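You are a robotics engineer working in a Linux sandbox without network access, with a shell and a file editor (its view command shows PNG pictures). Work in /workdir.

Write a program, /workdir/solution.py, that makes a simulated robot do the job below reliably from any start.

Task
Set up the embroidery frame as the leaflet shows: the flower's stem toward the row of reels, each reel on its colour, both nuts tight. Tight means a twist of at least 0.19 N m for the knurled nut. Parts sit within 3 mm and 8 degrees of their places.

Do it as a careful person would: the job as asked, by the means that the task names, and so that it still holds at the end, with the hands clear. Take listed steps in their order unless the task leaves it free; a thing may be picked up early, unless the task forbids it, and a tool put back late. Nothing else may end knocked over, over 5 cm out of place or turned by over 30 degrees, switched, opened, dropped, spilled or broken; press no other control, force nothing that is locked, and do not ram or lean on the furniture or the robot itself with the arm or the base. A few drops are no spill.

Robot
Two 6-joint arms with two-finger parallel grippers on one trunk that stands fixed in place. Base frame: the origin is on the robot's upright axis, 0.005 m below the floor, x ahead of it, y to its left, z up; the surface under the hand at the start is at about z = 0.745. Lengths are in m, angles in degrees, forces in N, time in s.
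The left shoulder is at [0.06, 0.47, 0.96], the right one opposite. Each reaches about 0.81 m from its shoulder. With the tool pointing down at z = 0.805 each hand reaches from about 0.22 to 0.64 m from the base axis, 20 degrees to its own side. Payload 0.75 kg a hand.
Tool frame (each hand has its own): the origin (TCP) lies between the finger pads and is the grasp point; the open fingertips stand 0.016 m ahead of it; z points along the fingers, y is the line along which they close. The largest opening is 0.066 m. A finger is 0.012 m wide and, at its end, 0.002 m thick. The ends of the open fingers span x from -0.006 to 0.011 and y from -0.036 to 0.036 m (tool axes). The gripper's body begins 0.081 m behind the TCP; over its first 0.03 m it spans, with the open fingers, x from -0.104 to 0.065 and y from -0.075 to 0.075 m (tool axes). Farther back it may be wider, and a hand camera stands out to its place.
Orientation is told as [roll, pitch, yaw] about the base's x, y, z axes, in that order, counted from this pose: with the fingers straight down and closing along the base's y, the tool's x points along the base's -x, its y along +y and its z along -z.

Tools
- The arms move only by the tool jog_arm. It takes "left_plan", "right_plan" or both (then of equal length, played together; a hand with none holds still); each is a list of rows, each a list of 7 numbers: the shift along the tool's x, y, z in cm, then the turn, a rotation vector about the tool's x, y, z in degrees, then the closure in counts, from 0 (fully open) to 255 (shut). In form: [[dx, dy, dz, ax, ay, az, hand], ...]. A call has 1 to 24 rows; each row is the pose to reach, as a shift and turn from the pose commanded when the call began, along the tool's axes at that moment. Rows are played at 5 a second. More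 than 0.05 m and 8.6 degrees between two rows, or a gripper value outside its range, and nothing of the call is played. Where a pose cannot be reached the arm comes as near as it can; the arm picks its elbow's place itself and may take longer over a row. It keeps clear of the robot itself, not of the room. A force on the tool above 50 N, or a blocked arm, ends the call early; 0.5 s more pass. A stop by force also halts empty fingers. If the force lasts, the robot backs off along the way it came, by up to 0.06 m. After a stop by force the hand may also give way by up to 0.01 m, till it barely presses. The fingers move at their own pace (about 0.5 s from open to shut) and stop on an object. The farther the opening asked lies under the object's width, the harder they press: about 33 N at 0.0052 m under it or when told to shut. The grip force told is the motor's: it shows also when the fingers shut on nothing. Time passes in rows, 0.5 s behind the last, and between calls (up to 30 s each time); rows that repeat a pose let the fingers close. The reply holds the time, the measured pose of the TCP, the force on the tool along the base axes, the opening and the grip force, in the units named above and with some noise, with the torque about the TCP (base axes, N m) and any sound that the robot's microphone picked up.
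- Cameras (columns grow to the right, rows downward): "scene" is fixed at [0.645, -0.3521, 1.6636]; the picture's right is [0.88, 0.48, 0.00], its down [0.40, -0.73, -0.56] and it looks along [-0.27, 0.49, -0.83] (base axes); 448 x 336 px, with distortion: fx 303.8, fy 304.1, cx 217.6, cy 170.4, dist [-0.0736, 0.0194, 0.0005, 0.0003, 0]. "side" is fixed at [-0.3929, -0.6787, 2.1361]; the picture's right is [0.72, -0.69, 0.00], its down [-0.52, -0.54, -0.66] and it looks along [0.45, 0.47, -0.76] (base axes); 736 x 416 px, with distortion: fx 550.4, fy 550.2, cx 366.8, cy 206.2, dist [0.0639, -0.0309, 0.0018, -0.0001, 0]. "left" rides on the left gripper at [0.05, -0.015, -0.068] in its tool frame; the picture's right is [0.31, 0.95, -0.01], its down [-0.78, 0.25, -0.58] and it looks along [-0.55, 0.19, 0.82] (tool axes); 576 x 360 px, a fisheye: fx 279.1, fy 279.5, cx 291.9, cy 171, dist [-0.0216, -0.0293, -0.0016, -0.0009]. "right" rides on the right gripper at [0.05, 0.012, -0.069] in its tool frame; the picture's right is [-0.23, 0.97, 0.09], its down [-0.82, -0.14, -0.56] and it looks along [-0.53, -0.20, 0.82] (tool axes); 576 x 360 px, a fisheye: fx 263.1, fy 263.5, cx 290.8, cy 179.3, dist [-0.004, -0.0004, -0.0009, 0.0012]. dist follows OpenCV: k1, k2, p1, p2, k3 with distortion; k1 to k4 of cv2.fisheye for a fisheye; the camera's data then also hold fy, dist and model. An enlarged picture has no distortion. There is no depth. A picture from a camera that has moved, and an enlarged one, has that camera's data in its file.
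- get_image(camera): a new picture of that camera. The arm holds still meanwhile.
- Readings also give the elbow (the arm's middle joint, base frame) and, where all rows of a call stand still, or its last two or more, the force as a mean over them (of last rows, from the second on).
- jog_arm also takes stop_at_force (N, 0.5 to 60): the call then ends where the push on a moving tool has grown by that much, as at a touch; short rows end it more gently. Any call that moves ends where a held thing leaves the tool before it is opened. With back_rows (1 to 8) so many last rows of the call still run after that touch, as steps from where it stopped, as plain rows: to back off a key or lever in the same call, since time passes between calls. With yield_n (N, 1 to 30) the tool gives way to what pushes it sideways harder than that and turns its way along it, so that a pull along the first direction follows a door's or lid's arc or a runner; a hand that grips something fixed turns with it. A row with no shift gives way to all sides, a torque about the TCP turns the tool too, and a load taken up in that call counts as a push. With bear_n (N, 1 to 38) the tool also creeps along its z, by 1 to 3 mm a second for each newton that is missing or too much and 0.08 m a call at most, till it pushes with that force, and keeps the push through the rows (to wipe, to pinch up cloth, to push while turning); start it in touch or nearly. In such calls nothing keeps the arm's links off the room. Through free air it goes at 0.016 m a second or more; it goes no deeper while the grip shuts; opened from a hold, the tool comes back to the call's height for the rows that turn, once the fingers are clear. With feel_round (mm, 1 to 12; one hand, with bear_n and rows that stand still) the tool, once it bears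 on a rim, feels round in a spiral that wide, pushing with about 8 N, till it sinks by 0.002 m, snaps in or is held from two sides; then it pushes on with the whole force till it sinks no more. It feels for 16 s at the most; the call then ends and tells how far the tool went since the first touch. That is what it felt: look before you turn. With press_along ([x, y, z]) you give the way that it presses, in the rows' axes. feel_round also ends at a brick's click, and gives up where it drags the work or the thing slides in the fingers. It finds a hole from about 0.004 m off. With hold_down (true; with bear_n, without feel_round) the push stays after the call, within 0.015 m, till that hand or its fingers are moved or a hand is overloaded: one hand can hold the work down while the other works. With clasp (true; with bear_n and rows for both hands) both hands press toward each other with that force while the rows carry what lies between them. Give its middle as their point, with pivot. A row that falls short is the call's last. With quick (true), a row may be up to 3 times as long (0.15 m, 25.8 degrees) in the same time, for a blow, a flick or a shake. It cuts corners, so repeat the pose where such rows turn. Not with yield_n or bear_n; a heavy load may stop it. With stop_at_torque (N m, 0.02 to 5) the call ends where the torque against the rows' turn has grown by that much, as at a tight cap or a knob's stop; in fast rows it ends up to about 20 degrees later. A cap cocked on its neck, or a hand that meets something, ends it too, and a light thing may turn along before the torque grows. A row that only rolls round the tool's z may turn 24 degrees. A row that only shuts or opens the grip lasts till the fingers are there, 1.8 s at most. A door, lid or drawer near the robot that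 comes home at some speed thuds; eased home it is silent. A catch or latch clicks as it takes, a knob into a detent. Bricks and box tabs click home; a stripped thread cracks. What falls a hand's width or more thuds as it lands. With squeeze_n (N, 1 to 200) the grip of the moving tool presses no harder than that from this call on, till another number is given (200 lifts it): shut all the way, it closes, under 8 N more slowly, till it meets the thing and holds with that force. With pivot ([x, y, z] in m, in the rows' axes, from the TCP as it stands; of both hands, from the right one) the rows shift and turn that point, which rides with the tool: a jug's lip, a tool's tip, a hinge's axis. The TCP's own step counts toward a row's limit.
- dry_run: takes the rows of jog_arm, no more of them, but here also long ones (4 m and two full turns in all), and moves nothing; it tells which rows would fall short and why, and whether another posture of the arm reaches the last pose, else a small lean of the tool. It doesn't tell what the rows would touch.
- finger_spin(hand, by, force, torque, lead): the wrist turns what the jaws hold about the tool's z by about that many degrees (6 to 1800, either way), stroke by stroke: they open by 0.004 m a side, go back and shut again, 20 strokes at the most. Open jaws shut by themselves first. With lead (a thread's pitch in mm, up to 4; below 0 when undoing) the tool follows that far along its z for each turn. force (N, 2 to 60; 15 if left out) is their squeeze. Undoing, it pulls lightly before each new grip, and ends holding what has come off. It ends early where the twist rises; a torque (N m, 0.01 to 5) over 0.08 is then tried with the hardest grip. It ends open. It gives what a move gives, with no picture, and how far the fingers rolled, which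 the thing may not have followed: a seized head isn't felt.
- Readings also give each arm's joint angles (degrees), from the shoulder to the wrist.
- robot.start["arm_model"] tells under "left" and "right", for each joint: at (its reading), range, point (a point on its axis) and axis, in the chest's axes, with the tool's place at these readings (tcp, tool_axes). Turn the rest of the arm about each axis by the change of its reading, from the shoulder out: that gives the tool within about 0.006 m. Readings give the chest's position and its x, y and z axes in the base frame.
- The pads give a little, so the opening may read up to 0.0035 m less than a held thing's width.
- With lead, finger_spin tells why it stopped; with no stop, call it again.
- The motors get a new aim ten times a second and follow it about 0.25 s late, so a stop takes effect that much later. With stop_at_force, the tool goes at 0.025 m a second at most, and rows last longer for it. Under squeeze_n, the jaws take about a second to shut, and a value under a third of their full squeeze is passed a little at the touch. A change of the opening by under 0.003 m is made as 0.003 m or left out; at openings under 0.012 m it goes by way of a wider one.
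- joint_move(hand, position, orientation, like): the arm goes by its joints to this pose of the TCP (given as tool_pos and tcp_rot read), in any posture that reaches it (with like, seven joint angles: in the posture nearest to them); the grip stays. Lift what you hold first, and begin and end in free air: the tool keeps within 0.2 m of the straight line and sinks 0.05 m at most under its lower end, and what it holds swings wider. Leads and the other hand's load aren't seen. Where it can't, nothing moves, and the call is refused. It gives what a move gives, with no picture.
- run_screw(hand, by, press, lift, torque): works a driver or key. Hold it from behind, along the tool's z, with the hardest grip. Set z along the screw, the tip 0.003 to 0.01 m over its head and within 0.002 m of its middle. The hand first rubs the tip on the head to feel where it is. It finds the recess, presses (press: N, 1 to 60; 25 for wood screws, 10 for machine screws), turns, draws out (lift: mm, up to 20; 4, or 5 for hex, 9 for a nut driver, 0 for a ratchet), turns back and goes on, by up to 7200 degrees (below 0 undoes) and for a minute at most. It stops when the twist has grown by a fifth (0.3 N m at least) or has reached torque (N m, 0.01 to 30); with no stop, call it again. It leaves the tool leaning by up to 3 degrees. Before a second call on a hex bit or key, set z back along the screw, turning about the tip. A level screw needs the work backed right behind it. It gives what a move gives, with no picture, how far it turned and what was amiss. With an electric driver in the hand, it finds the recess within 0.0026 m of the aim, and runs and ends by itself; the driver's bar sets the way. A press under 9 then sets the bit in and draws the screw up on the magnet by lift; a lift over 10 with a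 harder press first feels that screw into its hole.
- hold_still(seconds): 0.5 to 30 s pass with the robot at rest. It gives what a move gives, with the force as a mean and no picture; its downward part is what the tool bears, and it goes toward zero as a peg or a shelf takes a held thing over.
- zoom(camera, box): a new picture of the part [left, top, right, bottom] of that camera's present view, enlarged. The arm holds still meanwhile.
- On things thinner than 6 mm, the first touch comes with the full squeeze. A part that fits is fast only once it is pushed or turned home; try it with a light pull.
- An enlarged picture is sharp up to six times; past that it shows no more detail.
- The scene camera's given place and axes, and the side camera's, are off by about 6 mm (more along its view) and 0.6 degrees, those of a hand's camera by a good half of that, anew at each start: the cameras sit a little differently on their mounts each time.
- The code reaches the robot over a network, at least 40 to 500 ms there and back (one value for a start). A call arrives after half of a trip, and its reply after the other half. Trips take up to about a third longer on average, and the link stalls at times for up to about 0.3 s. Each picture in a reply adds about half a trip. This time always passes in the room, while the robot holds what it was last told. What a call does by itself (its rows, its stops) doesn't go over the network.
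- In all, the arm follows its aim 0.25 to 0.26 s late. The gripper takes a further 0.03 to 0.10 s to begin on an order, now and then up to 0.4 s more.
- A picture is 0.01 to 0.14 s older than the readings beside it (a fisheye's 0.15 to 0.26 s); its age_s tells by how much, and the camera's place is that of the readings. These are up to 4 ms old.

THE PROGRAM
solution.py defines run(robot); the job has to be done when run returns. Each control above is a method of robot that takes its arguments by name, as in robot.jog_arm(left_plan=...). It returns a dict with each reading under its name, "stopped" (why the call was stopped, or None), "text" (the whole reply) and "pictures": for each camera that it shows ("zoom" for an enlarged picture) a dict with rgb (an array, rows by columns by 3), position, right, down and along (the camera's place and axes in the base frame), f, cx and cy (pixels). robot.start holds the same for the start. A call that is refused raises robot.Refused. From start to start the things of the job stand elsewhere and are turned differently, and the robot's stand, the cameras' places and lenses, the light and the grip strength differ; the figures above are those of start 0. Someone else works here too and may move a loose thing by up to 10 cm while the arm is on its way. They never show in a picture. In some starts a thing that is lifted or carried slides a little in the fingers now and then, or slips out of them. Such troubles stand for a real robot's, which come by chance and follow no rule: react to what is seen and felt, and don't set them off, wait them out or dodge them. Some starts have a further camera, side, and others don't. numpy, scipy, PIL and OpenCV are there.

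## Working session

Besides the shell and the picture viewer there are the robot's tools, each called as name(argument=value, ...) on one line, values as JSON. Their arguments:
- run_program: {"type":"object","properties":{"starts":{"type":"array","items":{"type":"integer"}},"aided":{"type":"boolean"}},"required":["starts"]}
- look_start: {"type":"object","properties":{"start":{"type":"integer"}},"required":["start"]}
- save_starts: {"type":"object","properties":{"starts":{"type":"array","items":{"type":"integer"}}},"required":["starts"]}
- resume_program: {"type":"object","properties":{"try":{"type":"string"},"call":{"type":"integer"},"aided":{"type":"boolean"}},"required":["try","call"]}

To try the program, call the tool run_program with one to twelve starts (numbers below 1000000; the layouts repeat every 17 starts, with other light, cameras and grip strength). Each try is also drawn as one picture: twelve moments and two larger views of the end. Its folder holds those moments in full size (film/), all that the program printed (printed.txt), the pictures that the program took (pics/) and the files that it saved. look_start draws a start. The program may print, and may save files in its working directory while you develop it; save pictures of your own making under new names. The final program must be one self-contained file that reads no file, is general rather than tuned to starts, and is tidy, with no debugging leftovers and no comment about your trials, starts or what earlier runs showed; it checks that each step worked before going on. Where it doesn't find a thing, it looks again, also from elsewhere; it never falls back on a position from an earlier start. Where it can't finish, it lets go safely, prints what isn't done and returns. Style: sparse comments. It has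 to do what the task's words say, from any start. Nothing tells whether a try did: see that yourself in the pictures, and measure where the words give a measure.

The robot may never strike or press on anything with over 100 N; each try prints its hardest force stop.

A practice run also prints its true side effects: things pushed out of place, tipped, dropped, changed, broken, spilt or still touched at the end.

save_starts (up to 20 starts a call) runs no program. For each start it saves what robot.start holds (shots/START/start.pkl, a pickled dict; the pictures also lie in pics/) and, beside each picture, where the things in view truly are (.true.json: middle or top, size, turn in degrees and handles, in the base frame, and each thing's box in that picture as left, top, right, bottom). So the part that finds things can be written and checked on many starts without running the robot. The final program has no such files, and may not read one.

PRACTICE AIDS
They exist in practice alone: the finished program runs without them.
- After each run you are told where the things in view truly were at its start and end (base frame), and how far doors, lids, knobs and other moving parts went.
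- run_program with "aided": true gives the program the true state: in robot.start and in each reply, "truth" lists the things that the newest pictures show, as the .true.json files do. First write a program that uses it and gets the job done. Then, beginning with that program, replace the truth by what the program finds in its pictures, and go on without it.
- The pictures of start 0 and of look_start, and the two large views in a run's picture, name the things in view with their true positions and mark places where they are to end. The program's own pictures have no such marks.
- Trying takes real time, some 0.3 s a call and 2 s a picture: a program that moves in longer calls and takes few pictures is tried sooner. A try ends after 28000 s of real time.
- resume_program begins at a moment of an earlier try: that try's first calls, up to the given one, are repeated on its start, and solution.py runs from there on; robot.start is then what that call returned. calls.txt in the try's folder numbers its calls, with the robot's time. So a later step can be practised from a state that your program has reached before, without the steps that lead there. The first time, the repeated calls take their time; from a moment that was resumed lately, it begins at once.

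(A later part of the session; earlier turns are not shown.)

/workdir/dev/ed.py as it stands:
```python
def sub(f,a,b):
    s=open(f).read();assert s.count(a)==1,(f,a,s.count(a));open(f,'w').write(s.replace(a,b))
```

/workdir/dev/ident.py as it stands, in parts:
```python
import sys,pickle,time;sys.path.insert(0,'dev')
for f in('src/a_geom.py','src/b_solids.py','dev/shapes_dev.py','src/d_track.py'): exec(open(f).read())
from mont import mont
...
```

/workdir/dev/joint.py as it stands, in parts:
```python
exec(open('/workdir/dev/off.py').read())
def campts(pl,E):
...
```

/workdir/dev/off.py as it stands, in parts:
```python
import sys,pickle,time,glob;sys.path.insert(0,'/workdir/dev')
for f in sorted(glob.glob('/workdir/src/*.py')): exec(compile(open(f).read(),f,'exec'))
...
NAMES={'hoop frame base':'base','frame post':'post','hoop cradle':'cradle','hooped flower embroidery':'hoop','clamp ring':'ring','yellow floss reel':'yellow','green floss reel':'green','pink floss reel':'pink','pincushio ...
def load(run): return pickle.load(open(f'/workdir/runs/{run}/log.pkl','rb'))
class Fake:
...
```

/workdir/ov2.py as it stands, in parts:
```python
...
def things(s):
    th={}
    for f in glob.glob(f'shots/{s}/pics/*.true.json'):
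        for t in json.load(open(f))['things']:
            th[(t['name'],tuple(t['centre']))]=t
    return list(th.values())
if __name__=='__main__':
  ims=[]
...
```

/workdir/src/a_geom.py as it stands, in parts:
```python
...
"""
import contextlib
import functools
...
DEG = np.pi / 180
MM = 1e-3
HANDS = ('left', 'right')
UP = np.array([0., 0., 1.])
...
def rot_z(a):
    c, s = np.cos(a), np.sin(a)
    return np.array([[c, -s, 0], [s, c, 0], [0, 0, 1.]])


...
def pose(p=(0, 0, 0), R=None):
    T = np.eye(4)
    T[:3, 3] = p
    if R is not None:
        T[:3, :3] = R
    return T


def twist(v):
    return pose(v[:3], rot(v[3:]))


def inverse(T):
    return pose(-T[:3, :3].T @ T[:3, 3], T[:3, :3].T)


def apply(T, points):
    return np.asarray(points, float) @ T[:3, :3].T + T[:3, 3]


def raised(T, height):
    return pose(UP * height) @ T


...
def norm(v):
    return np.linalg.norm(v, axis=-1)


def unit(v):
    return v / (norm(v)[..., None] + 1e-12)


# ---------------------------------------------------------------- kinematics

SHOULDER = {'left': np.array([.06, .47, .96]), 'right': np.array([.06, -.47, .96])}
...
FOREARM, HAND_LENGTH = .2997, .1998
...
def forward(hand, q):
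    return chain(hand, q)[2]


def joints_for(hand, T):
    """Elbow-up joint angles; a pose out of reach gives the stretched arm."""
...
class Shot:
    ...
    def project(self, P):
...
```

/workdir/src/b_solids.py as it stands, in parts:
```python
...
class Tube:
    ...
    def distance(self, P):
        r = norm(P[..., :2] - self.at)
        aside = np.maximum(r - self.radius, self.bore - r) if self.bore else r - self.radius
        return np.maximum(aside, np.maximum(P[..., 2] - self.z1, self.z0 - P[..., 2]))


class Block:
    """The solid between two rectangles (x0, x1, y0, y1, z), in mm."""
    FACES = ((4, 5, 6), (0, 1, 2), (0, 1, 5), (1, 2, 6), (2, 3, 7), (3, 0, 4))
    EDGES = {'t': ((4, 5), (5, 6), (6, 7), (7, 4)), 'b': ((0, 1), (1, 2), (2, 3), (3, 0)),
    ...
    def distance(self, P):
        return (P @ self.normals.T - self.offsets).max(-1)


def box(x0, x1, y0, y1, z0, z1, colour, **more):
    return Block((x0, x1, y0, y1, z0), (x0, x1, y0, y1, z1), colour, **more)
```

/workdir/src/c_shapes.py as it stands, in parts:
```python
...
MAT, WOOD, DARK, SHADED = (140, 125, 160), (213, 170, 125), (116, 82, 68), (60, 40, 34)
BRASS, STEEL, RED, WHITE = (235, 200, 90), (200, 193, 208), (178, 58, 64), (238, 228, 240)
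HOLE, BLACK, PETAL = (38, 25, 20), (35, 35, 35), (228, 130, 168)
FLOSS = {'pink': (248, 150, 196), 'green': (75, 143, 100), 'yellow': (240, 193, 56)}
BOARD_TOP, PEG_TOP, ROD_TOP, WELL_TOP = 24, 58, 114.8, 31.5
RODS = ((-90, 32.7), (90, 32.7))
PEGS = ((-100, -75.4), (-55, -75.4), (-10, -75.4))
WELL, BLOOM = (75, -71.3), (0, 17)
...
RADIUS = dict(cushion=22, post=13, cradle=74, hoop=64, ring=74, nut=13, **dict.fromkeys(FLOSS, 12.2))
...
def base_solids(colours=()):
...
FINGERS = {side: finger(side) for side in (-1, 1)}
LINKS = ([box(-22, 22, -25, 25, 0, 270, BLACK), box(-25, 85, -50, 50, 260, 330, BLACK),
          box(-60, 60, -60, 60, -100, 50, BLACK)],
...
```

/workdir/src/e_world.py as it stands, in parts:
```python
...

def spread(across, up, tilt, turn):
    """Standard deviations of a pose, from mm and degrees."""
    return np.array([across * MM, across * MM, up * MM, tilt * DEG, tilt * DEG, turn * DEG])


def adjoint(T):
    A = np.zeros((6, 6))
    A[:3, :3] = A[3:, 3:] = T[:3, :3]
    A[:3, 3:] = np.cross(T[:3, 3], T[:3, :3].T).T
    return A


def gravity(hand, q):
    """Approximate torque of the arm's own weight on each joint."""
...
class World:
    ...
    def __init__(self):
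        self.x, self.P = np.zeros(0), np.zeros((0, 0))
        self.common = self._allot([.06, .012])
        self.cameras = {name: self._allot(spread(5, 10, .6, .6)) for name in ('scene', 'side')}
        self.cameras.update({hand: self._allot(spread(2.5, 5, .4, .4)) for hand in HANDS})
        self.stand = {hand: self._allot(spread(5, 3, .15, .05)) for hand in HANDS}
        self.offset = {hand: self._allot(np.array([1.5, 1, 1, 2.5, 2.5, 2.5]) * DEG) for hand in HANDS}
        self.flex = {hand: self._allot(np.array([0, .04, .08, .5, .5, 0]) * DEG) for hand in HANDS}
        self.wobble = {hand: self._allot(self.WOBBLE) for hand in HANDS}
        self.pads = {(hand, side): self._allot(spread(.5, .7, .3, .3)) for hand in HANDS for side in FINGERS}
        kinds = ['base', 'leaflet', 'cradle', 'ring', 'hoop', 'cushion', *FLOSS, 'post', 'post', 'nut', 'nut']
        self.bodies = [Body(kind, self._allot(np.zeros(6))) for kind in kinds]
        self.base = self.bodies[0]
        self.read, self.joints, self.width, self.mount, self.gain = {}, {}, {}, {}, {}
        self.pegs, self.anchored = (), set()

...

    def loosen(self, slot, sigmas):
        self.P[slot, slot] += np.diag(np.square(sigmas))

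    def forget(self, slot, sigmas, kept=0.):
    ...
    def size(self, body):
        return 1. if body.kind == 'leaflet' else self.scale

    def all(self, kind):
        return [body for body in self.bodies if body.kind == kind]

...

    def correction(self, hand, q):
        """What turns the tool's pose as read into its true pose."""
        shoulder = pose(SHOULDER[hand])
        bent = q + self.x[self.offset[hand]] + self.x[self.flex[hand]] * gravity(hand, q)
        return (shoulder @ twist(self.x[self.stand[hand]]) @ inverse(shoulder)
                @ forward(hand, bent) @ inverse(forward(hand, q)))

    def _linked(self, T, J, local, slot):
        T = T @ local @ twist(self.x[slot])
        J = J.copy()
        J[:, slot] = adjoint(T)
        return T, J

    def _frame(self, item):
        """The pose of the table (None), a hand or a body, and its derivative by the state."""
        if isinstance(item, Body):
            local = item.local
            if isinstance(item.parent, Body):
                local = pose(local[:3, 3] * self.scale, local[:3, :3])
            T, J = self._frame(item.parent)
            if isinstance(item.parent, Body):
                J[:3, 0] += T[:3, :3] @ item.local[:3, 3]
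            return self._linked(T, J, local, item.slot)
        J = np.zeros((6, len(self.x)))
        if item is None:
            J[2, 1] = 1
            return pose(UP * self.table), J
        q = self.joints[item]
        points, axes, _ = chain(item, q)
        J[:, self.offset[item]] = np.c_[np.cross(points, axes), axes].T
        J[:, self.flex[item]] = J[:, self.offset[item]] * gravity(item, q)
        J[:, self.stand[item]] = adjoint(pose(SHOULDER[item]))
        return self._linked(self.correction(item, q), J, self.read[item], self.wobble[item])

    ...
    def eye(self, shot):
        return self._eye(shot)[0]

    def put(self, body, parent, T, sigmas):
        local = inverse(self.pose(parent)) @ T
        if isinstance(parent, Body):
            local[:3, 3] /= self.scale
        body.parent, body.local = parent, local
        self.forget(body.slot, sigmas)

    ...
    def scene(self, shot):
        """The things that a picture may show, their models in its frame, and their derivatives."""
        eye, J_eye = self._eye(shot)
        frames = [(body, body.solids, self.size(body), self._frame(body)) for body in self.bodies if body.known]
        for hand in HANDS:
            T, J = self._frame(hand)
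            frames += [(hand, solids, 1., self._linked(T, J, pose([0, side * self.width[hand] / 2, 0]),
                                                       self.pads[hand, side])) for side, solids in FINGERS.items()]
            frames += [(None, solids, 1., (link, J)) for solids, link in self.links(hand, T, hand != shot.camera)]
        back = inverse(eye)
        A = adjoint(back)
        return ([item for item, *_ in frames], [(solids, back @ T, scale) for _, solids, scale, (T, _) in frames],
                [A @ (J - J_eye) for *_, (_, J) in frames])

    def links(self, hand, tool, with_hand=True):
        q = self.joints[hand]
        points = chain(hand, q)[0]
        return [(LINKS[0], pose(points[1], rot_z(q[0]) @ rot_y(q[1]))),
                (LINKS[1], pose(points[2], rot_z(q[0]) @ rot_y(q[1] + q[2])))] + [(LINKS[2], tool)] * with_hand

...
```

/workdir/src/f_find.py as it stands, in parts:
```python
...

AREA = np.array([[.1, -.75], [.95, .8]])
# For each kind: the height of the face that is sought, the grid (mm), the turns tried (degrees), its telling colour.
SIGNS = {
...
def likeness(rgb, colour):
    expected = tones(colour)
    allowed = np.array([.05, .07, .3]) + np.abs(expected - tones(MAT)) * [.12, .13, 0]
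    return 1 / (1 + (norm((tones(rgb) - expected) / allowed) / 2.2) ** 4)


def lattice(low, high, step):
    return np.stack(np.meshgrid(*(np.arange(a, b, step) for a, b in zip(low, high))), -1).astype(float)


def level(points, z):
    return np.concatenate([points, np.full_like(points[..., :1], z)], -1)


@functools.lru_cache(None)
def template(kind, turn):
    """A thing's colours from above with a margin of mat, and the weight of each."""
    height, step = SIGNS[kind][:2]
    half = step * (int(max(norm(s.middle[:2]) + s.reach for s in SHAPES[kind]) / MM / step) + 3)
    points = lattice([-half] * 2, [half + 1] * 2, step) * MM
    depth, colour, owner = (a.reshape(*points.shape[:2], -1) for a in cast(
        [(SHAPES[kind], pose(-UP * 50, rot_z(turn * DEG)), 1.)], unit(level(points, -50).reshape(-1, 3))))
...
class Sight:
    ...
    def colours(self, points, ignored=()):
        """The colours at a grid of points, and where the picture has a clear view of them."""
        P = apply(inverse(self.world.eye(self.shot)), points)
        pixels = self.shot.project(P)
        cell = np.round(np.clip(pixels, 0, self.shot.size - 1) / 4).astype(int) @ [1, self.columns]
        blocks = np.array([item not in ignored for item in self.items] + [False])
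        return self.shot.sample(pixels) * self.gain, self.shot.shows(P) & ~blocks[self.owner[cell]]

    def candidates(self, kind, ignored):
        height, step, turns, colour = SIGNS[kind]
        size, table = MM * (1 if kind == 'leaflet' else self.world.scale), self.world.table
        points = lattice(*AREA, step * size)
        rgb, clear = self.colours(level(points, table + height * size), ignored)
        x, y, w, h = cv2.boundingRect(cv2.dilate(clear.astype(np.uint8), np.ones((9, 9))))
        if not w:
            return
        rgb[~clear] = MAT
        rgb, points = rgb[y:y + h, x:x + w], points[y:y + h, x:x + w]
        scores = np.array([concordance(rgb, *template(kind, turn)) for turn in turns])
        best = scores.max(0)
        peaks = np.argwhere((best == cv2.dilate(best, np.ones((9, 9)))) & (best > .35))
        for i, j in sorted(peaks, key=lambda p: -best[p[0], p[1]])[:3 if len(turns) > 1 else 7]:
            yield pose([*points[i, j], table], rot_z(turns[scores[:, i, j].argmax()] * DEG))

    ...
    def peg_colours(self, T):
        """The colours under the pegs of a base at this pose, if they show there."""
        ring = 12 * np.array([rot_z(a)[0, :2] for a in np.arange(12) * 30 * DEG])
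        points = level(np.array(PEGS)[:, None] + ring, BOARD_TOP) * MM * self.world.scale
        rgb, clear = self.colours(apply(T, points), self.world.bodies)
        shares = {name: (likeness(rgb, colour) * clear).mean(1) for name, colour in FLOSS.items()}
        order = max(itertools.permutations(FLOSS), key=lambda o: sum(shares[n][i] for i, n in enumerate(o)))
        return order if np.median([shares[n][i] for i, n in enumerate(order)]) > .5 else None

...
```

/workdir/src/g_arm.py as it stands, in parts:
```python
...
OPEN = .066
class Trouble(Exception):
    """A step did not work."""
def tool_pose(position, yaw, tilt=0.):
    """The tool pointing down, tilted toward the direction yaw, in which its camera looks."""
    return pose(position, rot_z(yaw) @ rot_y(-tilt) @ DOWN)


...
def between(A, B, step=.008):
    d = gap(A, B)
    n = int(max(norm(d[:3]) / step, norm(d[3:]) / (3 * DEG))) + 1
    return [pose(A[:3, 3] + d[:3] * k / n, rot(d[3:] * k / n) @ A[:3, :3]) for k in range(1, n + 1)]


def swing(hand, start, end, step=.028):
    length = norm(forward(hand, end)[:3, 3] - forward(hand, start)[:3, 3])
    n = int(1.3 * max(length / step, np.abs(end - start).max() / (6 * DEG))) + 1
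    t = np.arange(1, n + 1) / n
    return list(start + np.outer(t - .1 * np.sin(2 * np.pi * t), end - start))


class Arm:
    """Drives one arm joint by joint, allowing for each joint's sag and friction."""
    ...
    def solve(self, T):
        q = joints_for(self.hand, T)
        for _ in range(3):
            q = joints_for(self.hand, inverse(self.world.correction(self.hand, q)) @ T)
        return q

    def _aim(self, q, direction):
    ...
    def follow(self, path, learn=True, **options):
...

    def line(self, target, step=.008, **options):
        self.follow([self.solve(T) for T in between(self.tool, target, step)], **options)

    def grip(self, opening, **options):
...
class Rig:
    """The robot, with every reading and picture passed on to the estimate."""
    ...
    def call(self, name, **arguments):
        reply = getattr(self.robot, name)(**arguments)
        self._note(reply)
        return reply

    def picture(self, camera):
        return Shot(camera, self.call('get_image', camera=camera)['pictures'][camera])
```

```bash
cd /workdir && python3 - <<'E'
exec(open('dev/ed.py').read())
f='src/b_solids.py'
sub(f,'''        return np.maximum(aside, np.maximum(P[..., 2] - self.z1, self.z0 - P[..., 2]))
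''','''        return np.maximum(aside, np.maximum(P[..., 2] - self.z1, self.z0 - P[..., 2]))

    def skin(self, spacing):
        rim = self.at + circle(self.radius, int(2 * np.pi * self.radius / spacing) + 3)
        return np.vstack([level(rim, self.z0), level(rim, self.z1)])
''')
sub(f,'''        return (P @ self.normals.T - self.offsets).max(-1)
''','''        return (P @ self.normals.T - self.offsets).max(-1)

    def skin(self, spacing):
        points = self.corners[[[[0, 1], [3, 2]], [[4, 5], [7, 6]]], :]
        for _ in range(3):
            points = np.linspace(*points, int(norm(points[1] - points[0]).max() / spacing) + 2, axis=2)
        outer = np.ones(points.shape[:3], bool)
        outer[1:-1, 1:-1, 1:-1] = False
        return points[outer]
''')
f='src/f_find.py'
sub(f,'''def lattice(low, high, step):
    return np.stack(np.meshgrid(*(np.arange(a, b, step) for a, b in zip(low, high))), -1).astype(float)


def level(points, z):
    return np.concatenate([points, np.full_like(points[..., :1], z)], -1)


''','')
sub(f,'''AREA = np.array([[.1, -.75], [.95, .8]])
''','')
sub(f,'''    def candidates(self, kind, ignored):''','''    def chart(self):
        """Notes where the mat lies bare."""
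        rgb, clear = self.colours(level(CELLS, self.world.table))
        self.world.mat |= clear & (np.maximum(likeness(rgb, MAT), likeness(rgb * 1.4, MAT)) > .75)

    def candidates(self, kind, ignored):''')
f='src/a_geom.py'
sub(f,'''# ---------------------------------------------------------------- kinematics
''','''def lattice(low, high, step):
    return np.stack(np.meshgrid(*(np.arange(a, b, step) for a, b in zip(low, high))), -1).astype(float)


def circle(radius, count):
    a = np.arange(count) * 2 * np.pi / count
    return radius * np.c_[np.cos(a), np.sin(a)]


def level(points, z):
    return np.concatenate([points, np.full_like(points[..., :1], z)], -1)


# ---------------------------------------------------------------- kinematics
''')
sub('src/f_find.py','''        ring = 12 * np.array([rot_z(a)[0, :2] for a in np.arange(12) * 30 * DEG])
        points = level(np.array(PEGS)[:, None] + ring, BOARD_TOP) * MM * self.world.scale''','''        points = level(np.array(PEGS)[:, None] + circle(12, 12), BOARD_TOP) * MM * self.world.scale''')
f='src/c_shapes.py'
sub(f,'''LINKS = (''','''PLATFORM = [box(-300, 180, -600, 600, 770, 850, BLACK)]
WALL = [box(-900, 900, 100, 200, 0, 900, WHITE)]
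LINKS = (''')
f='src/e_world.py'
sub(f,'''def spread(across''','''AREA, CELL = np.array([[.1, -.75], [.95, .8]]), .01
CELLS = lattice(*AREA, CELL)


def spread(across''')
sub(f,"self.pegs, self.anchored = (), set()","self.pegs, self.anchored, self.mat = (), set(), np.zeros(CELLS.shape[:2], bool)")
sub(f,'''        back = inverse(eye)
''','''        frames.append((None, PLATFORM, 1., (np.eye(4), J_eye)))
        back = inverse(eye)
''')
sub(f,'''    def correction(self, hand, q):
        """What turns the tool's pose as read into its true pose."""
        shoulder = pose(SHOULDER[hand])
        bent = q + self.x[self.offset[hand]] + self.x[self.flex[hand]] * gravity(hand, q)
        return (shoulder @ twist(self.x[self.stand[hand]]) @ inverse(shoulder)
                @ forward(hand, bent) @ inverse(forward(hand, q)))
''','''    def footing(self, hand):
        return pose(SHOULDER[hand]) @ twist(self.x[self.stand[hand]]) @ pose(-SHOULDER[hand])

    def bend(self, hand, q):
        """By how much the joints' true angles exceed their readings."""
        return self.x[self.offset[hand]] + self.x[self.flex[hand]] * gravity(hand, q)

    def tool_at(self, hand, q):
        return self.footing(hand) @ forward(hand, q + self.bend(hand, q))
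''')
sub(f,"return self._linked(self.correction(item, q), J, self.read[item], self.wobble[item])","return self._linked(self.tool_at(item, q), J, inverse(forward(item, q)) @ self.read[item], self.wobble[item])")
sub(f,'''    def loosen(self, slot, sigmas):
        self.P[slot, slot] += np.diag(np.square(sigmas))
''','''    def loosen(self, slot, sigmas, frame=None):
        root = np.diag(sigmas) if frame is None else adjoint(frame) * sigmas
        self.P[slot, slot] += root @ root.T
''')
f='src/g_arm.py'
sub(f,'''        q = joints_for(self.hand, T)
        for _ in range(3):
            q = joints_for(self.hand, inverse(self.world.correction(self.hand, q)) @ T)
        return q
''','''        q = joints_for(self.hand, inverse(self.world.footing(self.hand)) @ T)
        return q - self.world.bend(self.hand, q)
''')
sub(f,'''    def line(self, target, step=.008, **options):
        self.follow([self.solve(T) for T in between(self.tool, target, step)], **options)
''','''    def along(self, poses, **options):
        offset = self.q - self.solve(self.tool)
        self.follow([self.solve(T) + offset for T in poses], **options)

    def line(self, target, step=.008, **options):
        self.along(between(self.tool, target, step), **options)
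''')
sub(f,'''        for hand in HANDS:
            data = robot.start['pictures'].get(hand) or robot.get_image(camera=hand)['pictures'][hand]
            self.world.mount[hand] = inverse(self.world.read[hand]) @ Shot(hand, data).told
        self.arms = {hand: Arm(self, hand) for hand in HANDS}
        self.fixed = [name for name in ('scene', 'side') if name in robot.start['pictures']]
''','''        self.lenses = {name: Shot(name, data) for name, data in robot.start['pictures'].items()}
        self.fixed = [name for name in ('side', 'scene') if name in self.lenses]
        for hand in HANDS:
            self.lenses[hand] = self.lenses.get(hand) or self.picture(hand)
            self.world.mount[hand] = inverse(self.world.read[hand]) @ self.lenses[hand].told
        self.arms = {hand: Arm(self, hand) for hand in HANDS}
''')
s=open(f).read().rstrip('\n')+'''

    def close_up(self, camera, point, radius):
        """An enlarged picture of what lies within a radius of a point."""
        lens = self.lenses[camera]
        P = apply(inverse(self.world.eye(lens)), point)
        half = np.clip(radius * lens.focal[0] / norm(P), 30, lens.size[1] / 2)
        middle = np.clip(lens.project(P), half, lens.size - half)
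        corners = np.r_[middle - half, middle + half].astype(int).tolist()
        return Shot(camera, self.call('zoom', camera=camera, box=corners)['pictures']['zoom'])


'''
open(f,'w').write(s)
E
cat > src/h_plan.py <<'E'
# ---------------------------------------------------------------- planning

PAD = np.array([3.3, 0, 12]) * MM
CRUISE, FAR, STRETCH = .16, .06, .585
TILTS = np.array([0, 9, 18, 26, 33, 40, -9, -18, -26, -33]) * DEG
# For each kind: how high above its foot the fingertips end (mm), and into how many equal turns its places divide.
HOLDS = {'cushion': (10.5, 24), 'post': (37.5, 24), 'nut': (3, 24), **dict.fromkeys(FLOSS, (19, 24)),
         'cradle': (5.3, 2), 'ring': (1.8, 2), 'hoop': (8.6, 1)}
WALLS = {'cradle': (66, 74), 'ring': (59, 74), 'hoop': (57, 64)}

Grasp = collections.namedtuple('Grasp', 'tool width cost')
Carry = collections.namedtuple('Carry', 'cost hand grasp source goal')


def grasps(kind, scale):
    """Ways to hold a part, as poses of the tool in the part's frame."""
    def pinch(x, angle, yaw, tip, width, cost):
        for tilt in TILTS:
            z = tip * scale + 3.7 * np.cos(tilt) + 5 * abs(np.sin(tilt))
            tool = pose(R=rot_z(angle * DEG)) @ tool_pose([x * scale * MM, 0, z * MM], yaw * DEG, tilt) @ pose(-PAD)
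            yield Grasp(tool, width * scale * MM, cost + (tilt / (30 * DEG)) ** 2)

    tip = HOLDS[kind][0]
    if kind not in WALLS:
        return list(pinch(0, 0, 0, tip, 2 * RADIUS[kind], 0))
    inner, outer = WALLS[kind]
    angles = range(0, 360, 15) if kind == 'hoop' else range(30, 151, 15)
    return [grasp for angle in angles for yaw in (-90, 90)
            for grasp in pinch((inner + outer) / 2, angle, yaw, tip, outer - inner, 0)]


def turns(T, count):
    return [T @ pose(R=rot_z(2 * np.pi * k / count)) for k in range(count)]


def strain(q):
    """The cost of a posture, infinite near the joints' limits and where the arm or wrist is straight."""
    _, shoulder, elbow, forearm, wrist, roll = q / DEG
    margins = ((elbow - 32) / 30, (150 - elbow) / 15, (68 - shoulder) / 8, (wrist - 14) / 20, (121 - wrist) / 12,
               (100 - abs(forearm)) / 60, (166 - abs(roll)) / 15)
    return np.inf if min(margins) < 0 else 1.5 * sum((1 - m) ** 2 for m in margins if m < 1) + (roll / 250) ** 2


def above(hand, T, height, stretch=STRETCH):
    """A pose higher up, drawn toward the shoulder if the arm needs that."""
    T = raised(T, height)
    wrist = T[:3, 3] - T[:3, 2] * HAND_LENGTH - SHOULDER[hand]
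    T[:2, 3] -= unit(wrist[:2]) * max(0, norm(wrist[:2]) - np.sqrt(max(stretch ** 2 - wrist[2] ** 2, .04)))
    return T


@functools.lru_cache(None)
def hull(opening):
    """Points over the hand, and the room that each needs."""
    points = [solid.skin(spacing) + [0, side * opening / 2, 0]
              for side in FINGERS for solid, spacing in zip(FINGERS[side], (.008, .02, .016))]
    points = np.vstack(points + [solid.skin(.025) for solid in LINKS[2]])
    return points, MM + .11 * np.hypot(15.7 * MM - points[:, 2], .6 * points[:, 0])


def distances(obstacles, points):
    flat = points.reshape(-1, 3)
    least = np.full(len(flat), FAR)
    for solids, T, scale in obstacles:
        local = apply(inverse(T), flat) / scale
        for solid in solids:
            offset = local - solid.middle
            near = np.flatnonzero(np.einsum('ij,ij->i', offset, offset) < (solid.reach + FAR) ** 2)
            if len(near):
                least[near] = np.minimum(least[near], solid.distance(local[near]) * scale)
    return least.reshape(points.shape[:-1])


class Planner:
    def __init__(self, world):
        self.world = world

    def obstacles(self, without=None):
        world = self.world
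        bodies = [body for body in world.bodies if body.known and body is not without]
        return ([(body.solids, world.pose(body), world.size(body)) for body in bodies] + [(PLATFORM, np.eye(4), 1.)]
                + [(WALL, world.pose(body), 1.) for body in bodies if body.kind == 'leaflet'])

    def on_mat(self, points):
        cell = np.clip(np.round((points[..., :2] - AREA[0]) / CELL), 0, np.array(CELLS.shape[1::-1]) - 1).astype(int)
        return self.world.mat[cell[..., 1], cell[..., 0]]

    def crowding(self, tools, opening, obstacles):
        """The cost of each pose of the hand for coming near things, or low over what is not the mat."""
        skin, room = hull(round(opening, 3))
        points = np.array([apply(T, skin) for T in tools])
        height = points[..., 2] - self.world.table
        free = distances(obstacles, points)
        ratio = (np.minimum(free, height) / room).min(1)
        strange = (height < .15) & (free == FAR) & ~self.on_mat(points)
        return np.where(ratio < .6, np.inf, 3 * np.maximum(1.7 - ratio, 0) ** 2) + 2 * strange.mean(1)

    def stances(self, hand, body, T, ways):
        """For each grasp, the least cost of holding a part at a place, and the turn of the part that has it."""
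        options = turns(T, HOLDS[body.kind][1])
        tools = np.array(options)[None] @ np.array([grasp.tool for grasp in ways])[:, None]
        back, offset = inverse(self.world.footing(hand)), self.world.x[self.world.offset[hand]]
        lift = pose(UP * (.095 if body.kind == 'post' and T[2, 3] > self.world.table + .01 else .035))
        cost = np.array([[strain(joints_for(hand, back @ lift @ tool) - offset) for tool in row] for row in tools])
        able = np.isfinite(cost)
        if able.any():
            obstacles = self.obstacles(body) + [(body.solids, T, self.world.scale)]
            cost[able] += [strain(joints_for(hand, back @ tool) - offset) for tool in tools[able]]
            cost[able] = cost[able] / 2 + self.crowding(tools[able], ways[0].width + .012, obstacles)
        return cost.min(1), [options[k] for k in cost.argmin(1)]

    def resting_places(self, body):
        """Free spots, on the mat or the base's board, that both arms may reach or that one reaches with ease."""
        world = self.world
        radius = RADIUS[body.kind] * MM * world.scale
        spots = level(CELLS.reshape(-1, 2), world.table)
        on_board = (np.abs(apply(inverse(world.pose(world.base)), spots)[:, :2]) < np.array([.115, .093])
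                    * world.scale - radius).all(1) & (body.kind not in WALLS)
        borne = self.on_mat(spots[:, None, :2] + np.vstack([circle(radius + .015, 12), circle(radius / 2, 4)]))
        spots[on_board, 2] += BOARD_TOP * MM * world.scale
        spots = spots[on_board | (borne.mean(1) > .9)]
        column = np.vstack([level(circle(radius, int(radius / .004)), z) for z in (.008, .03, .06)])
        obstacles = [(solids[1:] if solids is world.base.solids else solids, T, scale)
                     for solids, T, scale in self.obstacles(body)]
        free = distances(obstacles, spots[:, None] + column).min(1)
        low = spots[:, 2] == world.table
        board = [(world.base.solids[:1], world.pose(world.base), world.scale)]
        free[low] = np.minimum(free[low], distances(board, spots[low, None] + column).min(1))
        spots, free = spots[free > .012], free[free > .012]
        reach = np.array([norm(spots[:, :2] - SHOULDER[hand][:2]) for hand in HANDS])
        chosen = []
        for cost, count in ((reach.max(0), 8), (np.abs(reach.min(0) - .42), 9)):
            for k in np.argsort(cost - np.minimum(free, .035) + np.maximum(.3 - spots[:, 0], 0)):
                if len(chosen) < count and all(norm(spots[k] - other) > .035 for other in chosen):
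                    chosen.append(spots[k])
        places = [T for spot in chosen for T in turns(pose(spot), 7 if body.kind in WALLS else 1)]
        skin = np.vstack([solid.skin(.01) for solid in body.solids]) * world.scale
        return [T for T in places if body.kind not in WALLS or distances(obstacles + board, apply(T, skin)).min() > .01]

    def carry(self, body, goal):
        """The next carry on a part's way to its goal: straight there, or to where it is taken anew."""
        ways = grasps(body.kind, self.world.scale)
        own = np.array([grasp.cost for grasp in ways])

        def best(starts, ends):
            totals = {hand: starts[hand][0] + ends[hand][0] + own for hand in HANDS}
            hand = min(HANDS, key=lambda h: totals[h].min())
            k = totals[hand].argmin()
            return Carry(totals[hand][k], hand, ways[k], starts[hand][1][k], ends[hand][1][k])

        def at(T):
            return {hand: self.stances(hand, body, T, ways) for hand in HANDS}

        start, end = at(self.world.pose(body)), at(goal)
        first = best(start, end)
        cost, direct, detour = first.cost, True, 3
        for T in self.resting_places(body) if cost > detour else ():
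            middle = at(T)
            leg = best(start, middle)
            total = detour + .7 * leg.cost + best(middle, end).cost
            if total < cost:
                cost, first, direct = total, leg, False
        if not np.isfinite(cost):
            raise Trouble(f'no arm can carry the {body.kind}')
        return first, direct

    def route(self, arm, goal, load=None):
        """A path of the joints to a pose, both at carrying height, that keeps clear of things and the other arm."""
        world, hand = self.world, arm.hand
        other, = set(HANDS) - {hand}
        obstacles = self.obstacles(load) + [(solids, T, 1.) for solids, T in world.links(other, world.pose(other))]
        obstacles.append(([box(-20, 30, -70, 70, -70, 16, BLACK)], world.pose(other), 1.))
        skin = hull(OPEN)[0]
        if load:
            skin = np.vstack([skin] + [apply(inverse(arm.tool) @ world.pose(load), solid.skin(.02) * world.scale)
                                       for solid in load.solids])
        options = []
        for height, stretch in ((None, None), (.05, .53), (.08, .45), (.1, .38), (.18, .45)):
            vias = [arm.solve(above(hand, T, height, stretch)) for T in (arm.tool, goal)] if height else []
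            stops = [arm.q] + [q for q in vias if np.isfinite(strain(q))] + [arm.solve(goal)]
            path = [q for a, b in zip(stops, stops[1:]) for q in swing(hand, a, b)]
            free = distances(obstacles, np.array([apply(world.tool_at(hand, q), skin) for q in path])).min(1)
            if free.min() >= min(.03, .8 * free[0], .8 * free[-1]) > 0:
                return path
            options.append((free.min(), path))
        free, path = max(options, key=lambda option: option[0])
        if free < .006:
            raise Trouble(f'the {hand} arm has no free way')
        return path

    def vantage(self, arm, point, distance, aside=0., steepness=80.):
        """A pose from which the hand's camera sees a point between the fingertips."""
        camera = self.world.mount[arm.hand][:3, 3]
        sight = camera + unit(np.array([.008, 0, .016]) - camera) * distance
        toward = point - SHOULDER[arm.hand]
        options = []
        for turn, slope in itertools.product((aside, aside / 2, 0), range(35, 111, 5)):
            T = tool_pose(point, np.arctan2(toward[1], toward[0]) + turn * DEG, (63 - slope) * DEG) @ pose(-sight)
            cost = strain(arm.solve(T)) + ((slope - steepness) / 20) ** 2 + ((turn - aside) / 30) ** 2
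            options.append((cost + (T[2, 3] < self.world.table + CRUISE) * 100, T))
        for cost, T in sorted(options, key=lambda option: option[0]):
            if cost < 100 and distances(self.obstacles(), apply(T, hull(OPEN)[0])).min() > .04:
                return T
        return None


E
cat > dev/plan_test.py <<'E'
exec(open('/workdir/dev/off.py').read())
sys.path.insert(0,'/workdir')
from ov2 import things
def setup(s):
    st=pickle.load(open(f'/workdir/shots/{s}/start.pkl','rb'));rig=Rig(Fake([(0,0,st)]));w=rig.world
    th={(t['name'],tuple(t['centre'][:2])):t for q in (s,s+17) for t in things(q) if t['name'] in NAMES}.values()
    b=[t for t in th if 'base' in t['name']][0];w.x[0]=b['size'][0]/.26-1
    for t in th:
        bb=[b for b in w.all(NAMES[t['name']]) if not b.known]
        if bb: w.put(bb[0],None,pose([*t['centre'][:2],w.table],rot_z(t['yaw']*DEG)),np.zeros(6))
    w.pegs=tuple(FLOSS);w.base.solids=base_solids(w.pegs);lf=w.bodies[1]
    if not lf.known: w.put(lf,None,pose([.78,0,w.table],rot_z(-np.pi/2)),np.zeros(6))
    P=apply(inverse(w.pose(lf)),level(CELLS,w.table));Q=apply(inverse(w.pose(lf)),[w.pose(b)[:3,3] for b in w.bodies if b.known])
    w.mat=(P[...,1]>min(-.47,Q[:,1].min()-.03))&(P[...,1]<.1)&(P[...,0]>Q[:,0].min()-.1)&(P[...,0]<Q[:,0].max()+.04)
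    return rig,w
if __name__=='__main__':
  for s in map(int,sys.argv[1:]):
    rig,w=setup(s);pl=Planner(w);out=[];t=time.time()
    seats=[(w.all(c)[0],(*p,24)) for c,p in zip(w.pegs,PEGS)]+[(w.all('cushion')[0],(*WELL,24))]+[(b,(*p,24)) for b,p in zip(w.all('post'),RODS)]+[(w.all(k)[0],(0,32.7,z)) for k,z in(('cradle',74),('hoop',78),('ring',94.4))]+[(b,(*p,104.4)) for b,p in zip(w.all('nut'),RODS)]
    for b,p in seats:
        goal=w.pose(w.base)@pose(np.array(p)*MM*w.scale);o=b.kind[:4]
        for leg in range(3):
            if not b.known: o+=' ?';break
            try: c,direct=pl.carry(b,goal)
            except Trouble: o+=' FAIL';break
            o+=f' {c.hand[0].upper()}{np.arccos(-c.grasp.tool[2,2])/DEG:.0f}/{c.cost:.1f}'
            if direct: break
            o+='b' if c.goal[2,3]>w.table+.01 else 'm';w.put(b,None,c.goal,np.zeros(6))
        w.put(b,w.base,goal,np.zeros(6));out.append(o)
    print(s,'%.0fs'%(time.time()-t),' | '.join(out),flush=True)
E
export OMP_NUM_THREADS=1 OPENBLAS_NUM_THREADS=1; python3 dev/plan_test.py 0 1 2 3 4 5 6 7 > o1.txt & python3 dev/plan_test.py 8 9 10 11 12 13 14 15 16 > o2.txt; wait; cat o1.txt o2.txt
```

```text
Traceback (most recent call last):
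  File "/workdir/dev/plan_test.py", line 1, in <module>
    exec(open('/workdir/dev/off.py').read())
    ~~~~^^^^^^^^^^^^^^^^^^^^^^^^^^^^^^^^^^^^
  File "<string>", line 2, in <module>
  File "/workdir/src/h_plan.py", line 11, in <module>
    Grasp = collections.namedtuple('Grasp', 'tool width cost')
            ^^^^^^^^^^^
NameError: name 'collections' is not defined. Did you forget to import 'collections'?
Traceback (most recent call last):
  File "/workdir/dev/plan_test.py", line 1, in <module>
    exec(open('/workdir/dev/off.py').read())
    ~~~~^^^^^^^^^^^^^^^^^^^^^^^^^^^^^^^^^^^^
  File "<string>", line 2, in <module>
  File "/workdir/src/h_plan.py", line 11, in <module>
    Grasp = collections.namedtuple('Grasp', 'tool width cost')
            ^^^^^^^^^^^
NameError: name 'collections' is not defined. Did you forget to import 'collections'?
```

```bash
cd /workdir && sed -i 's/^import contextlib/import collections\nimport contextlib/' src/a_geom.py; export OMP_NUM_THREADS=1 OPENBLAS_NUM_THREADS=1; python3 dev/plan_test.py 0 1 2 3 4 5 6 7 > o1.txt & python3 dev/plan_test.py 8 9 10 11 12 13 14 15 16 > o2.txt; wait; cat o1.txt o2.txt
```

```text
0 27s pink R0/0.1m L0/0.0 | gree L18/0.8 | yell L0/0.0 | cush R33/1.5 | post L33/2.2 | post L9/0.1 | crad L9/2.2 | hoop R0/0.1m L9/0.5 | ring L9/0.4 | nut L40/2.9 | nut R0/0.1m L9/0.1
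1 17s pink R0/0.0m L0/0.0 | gree R40/2.8 | yell L9/0.1 | cush R9/0.3 | post R0/0.0m L26/0.8 | post R9/0.6 | crad L9/1.7 | hoop R26/1.3 | ring L40/3.3 | nut R9/0.1m L26/0.8 | nut R9/0.5
2 2s pink R33/1.9 | gree R26/1.1 | yell R18/0.5 | cush R0/0.0 | post L18/0.7 | post R26/1.0 | crad L26/3.0 | hoop R18/1.1 | ring L33/2.9 | nut R40/2.8 | nut R9/0.4
3 6s pink L0/0.0 | gree R33/1.6 | yell L9/0.2 | cush R9/0.1 | post R0/0.1m L0/0.0 | post R26/0.9 | crad L9/1.6 | hoop R33/2.0 | ring L9/0.4 | nut R0/0.1m L0/0.1 | nut R26/1.1
4 7s pink R26/1.5 | gree R18/0.5 | yell R9/0.2 | cush R0/0.0 | post R18/0.4m L0/0.0 | post R18/0.6 | crad L9/1.3 | hoop L18/1.1 | ring R18/1.2 | nut R0/0.0m L0/0.0 | nut R18/0.8
5 8s pink R0/0.1m L9/0.2 | gree R0/0.1m L9/0.2 | yell L18/0.6 | cush R9/0.3b L9/0.1 | post R33/1.5 | post R9/0.2 | crad L9/1.3 | hoop R9/0.8 | ring L9/0.3 | nut R33/1.5 | nut R9/0.2
6 7s pink R0/0.1m L0/0.0 | gree L26/1.0 | yell L18/0.6 | cush R26/1.2 | post L9/0.2 | post R18/0.7m L0/0.0 | crad L9/2.0 | hoop L9/0.4 | ring L26/2.2 | nut L0/0.1 | nut L33/2.3
7 5s pink L26/0.9 | gree R33/1.7 | yell R18/0.8 | cush R0/0.1 | post R0/0.1m L9/0.2 | post R18/0.4 | crad L9/2.0 | hoop R26/1.4 | ring L26/1.3 | nut L18/0.4 | nut R18/0.5
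8 7s pink R0/0.0m L0/0.1 | gree R33/1.9 | yell R26/0.9 | cush R0/0.3 | post R0/0.1m L9/0.1 | post R18/0.5 | crad L9/1.4 | hoop R26/1.5 | ring L9/0.2 | nut L40/2.5 | nut R18/0.6
9 6s pink R33/2.3 | gree L0/0.0 | yell R18/0.6 | cush R0/0.3 | post L18/0.5 | post R18/0.5 | crad L9/2.2 | hoop R33/2.6 | ring L9/0.3 | nut R0/0.0m L9/0.2 | nut R18/0.4
10 3s pink R0/0.0 | gree R0/0.0 | yell R9/0.3 | cush R0/0.0 | post R9/0.3 | post R9/0.1 | crad L26/2.9 | hoop R9/0.4 | ring L26/1.7 | nut R9/0.4 | nut R0/0.0
11 20s pink R0/0.1 | gree R0/0.0 | yell R0/0.0 | cush R18/0.5 | post R18/0.5 | post R0/0.1 | crad R33/3.7 | hoop R9/0.4 | ring L40/4.1 | nut R18/0.4 | nut R0/0.0
12 20s pink R9/0.1b L18/0.8 | gree R9/0.2b L9/0.4 | yell R9/0.2b L9/0.3 | cush R9/0.2m L18/0.7 | post R40/2.2 | post R9/0.6 | crad L9/1.5 | hoop L18/0.8m L9/0.4 | ring R9/0.6 | nut R40/2.2 | nut R9/0.4
13 26s pink R0/0.1m L0/0.0 | gree L9/0.1 | yell R9/0.1m L0/0.0 | cush R26/1.1 | post L18/0.4 | post L9/0.1 | crad L9/1.7 | hoop R0/0.1m L9/0.4 | ring L9/0.3 | nut L0/0.0 | nut R40/2.2
14 29s pink L9/0.4 | gree R0/0.0m L0/0.0 | yell L9/0.6 | cush L9/0.3 | post L33/1.8 | post L9/0.3 | crad L9/1.4 | hoop R0/0.1m L9/0.3 | ring L9/0.2 | nut R26/0.8m L0/0.0 | nut R33/1.6
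15 3s pink R18/0.5 | gree R18/1.2 | yell R26/1.8 | cush L9/0.1 | post R0/0.1 | post R26/1.1 | crad L9/1.6 | hoop R9/0.7 | ring L9/0.2 | nut R18/0.6 | nut R26/1.0
16 7s pink R33/1.6 | gree R18/0.8 | yell R9/0.2 | cush R0/0.0 | post R0/0.0m L0/0.0 | post R9/0.5 | crad L9/1.3 | hoop R18/0.8 | ring L9/0.1 | nut R0/0.1m L18/1.7 | nut R9/0.2
```

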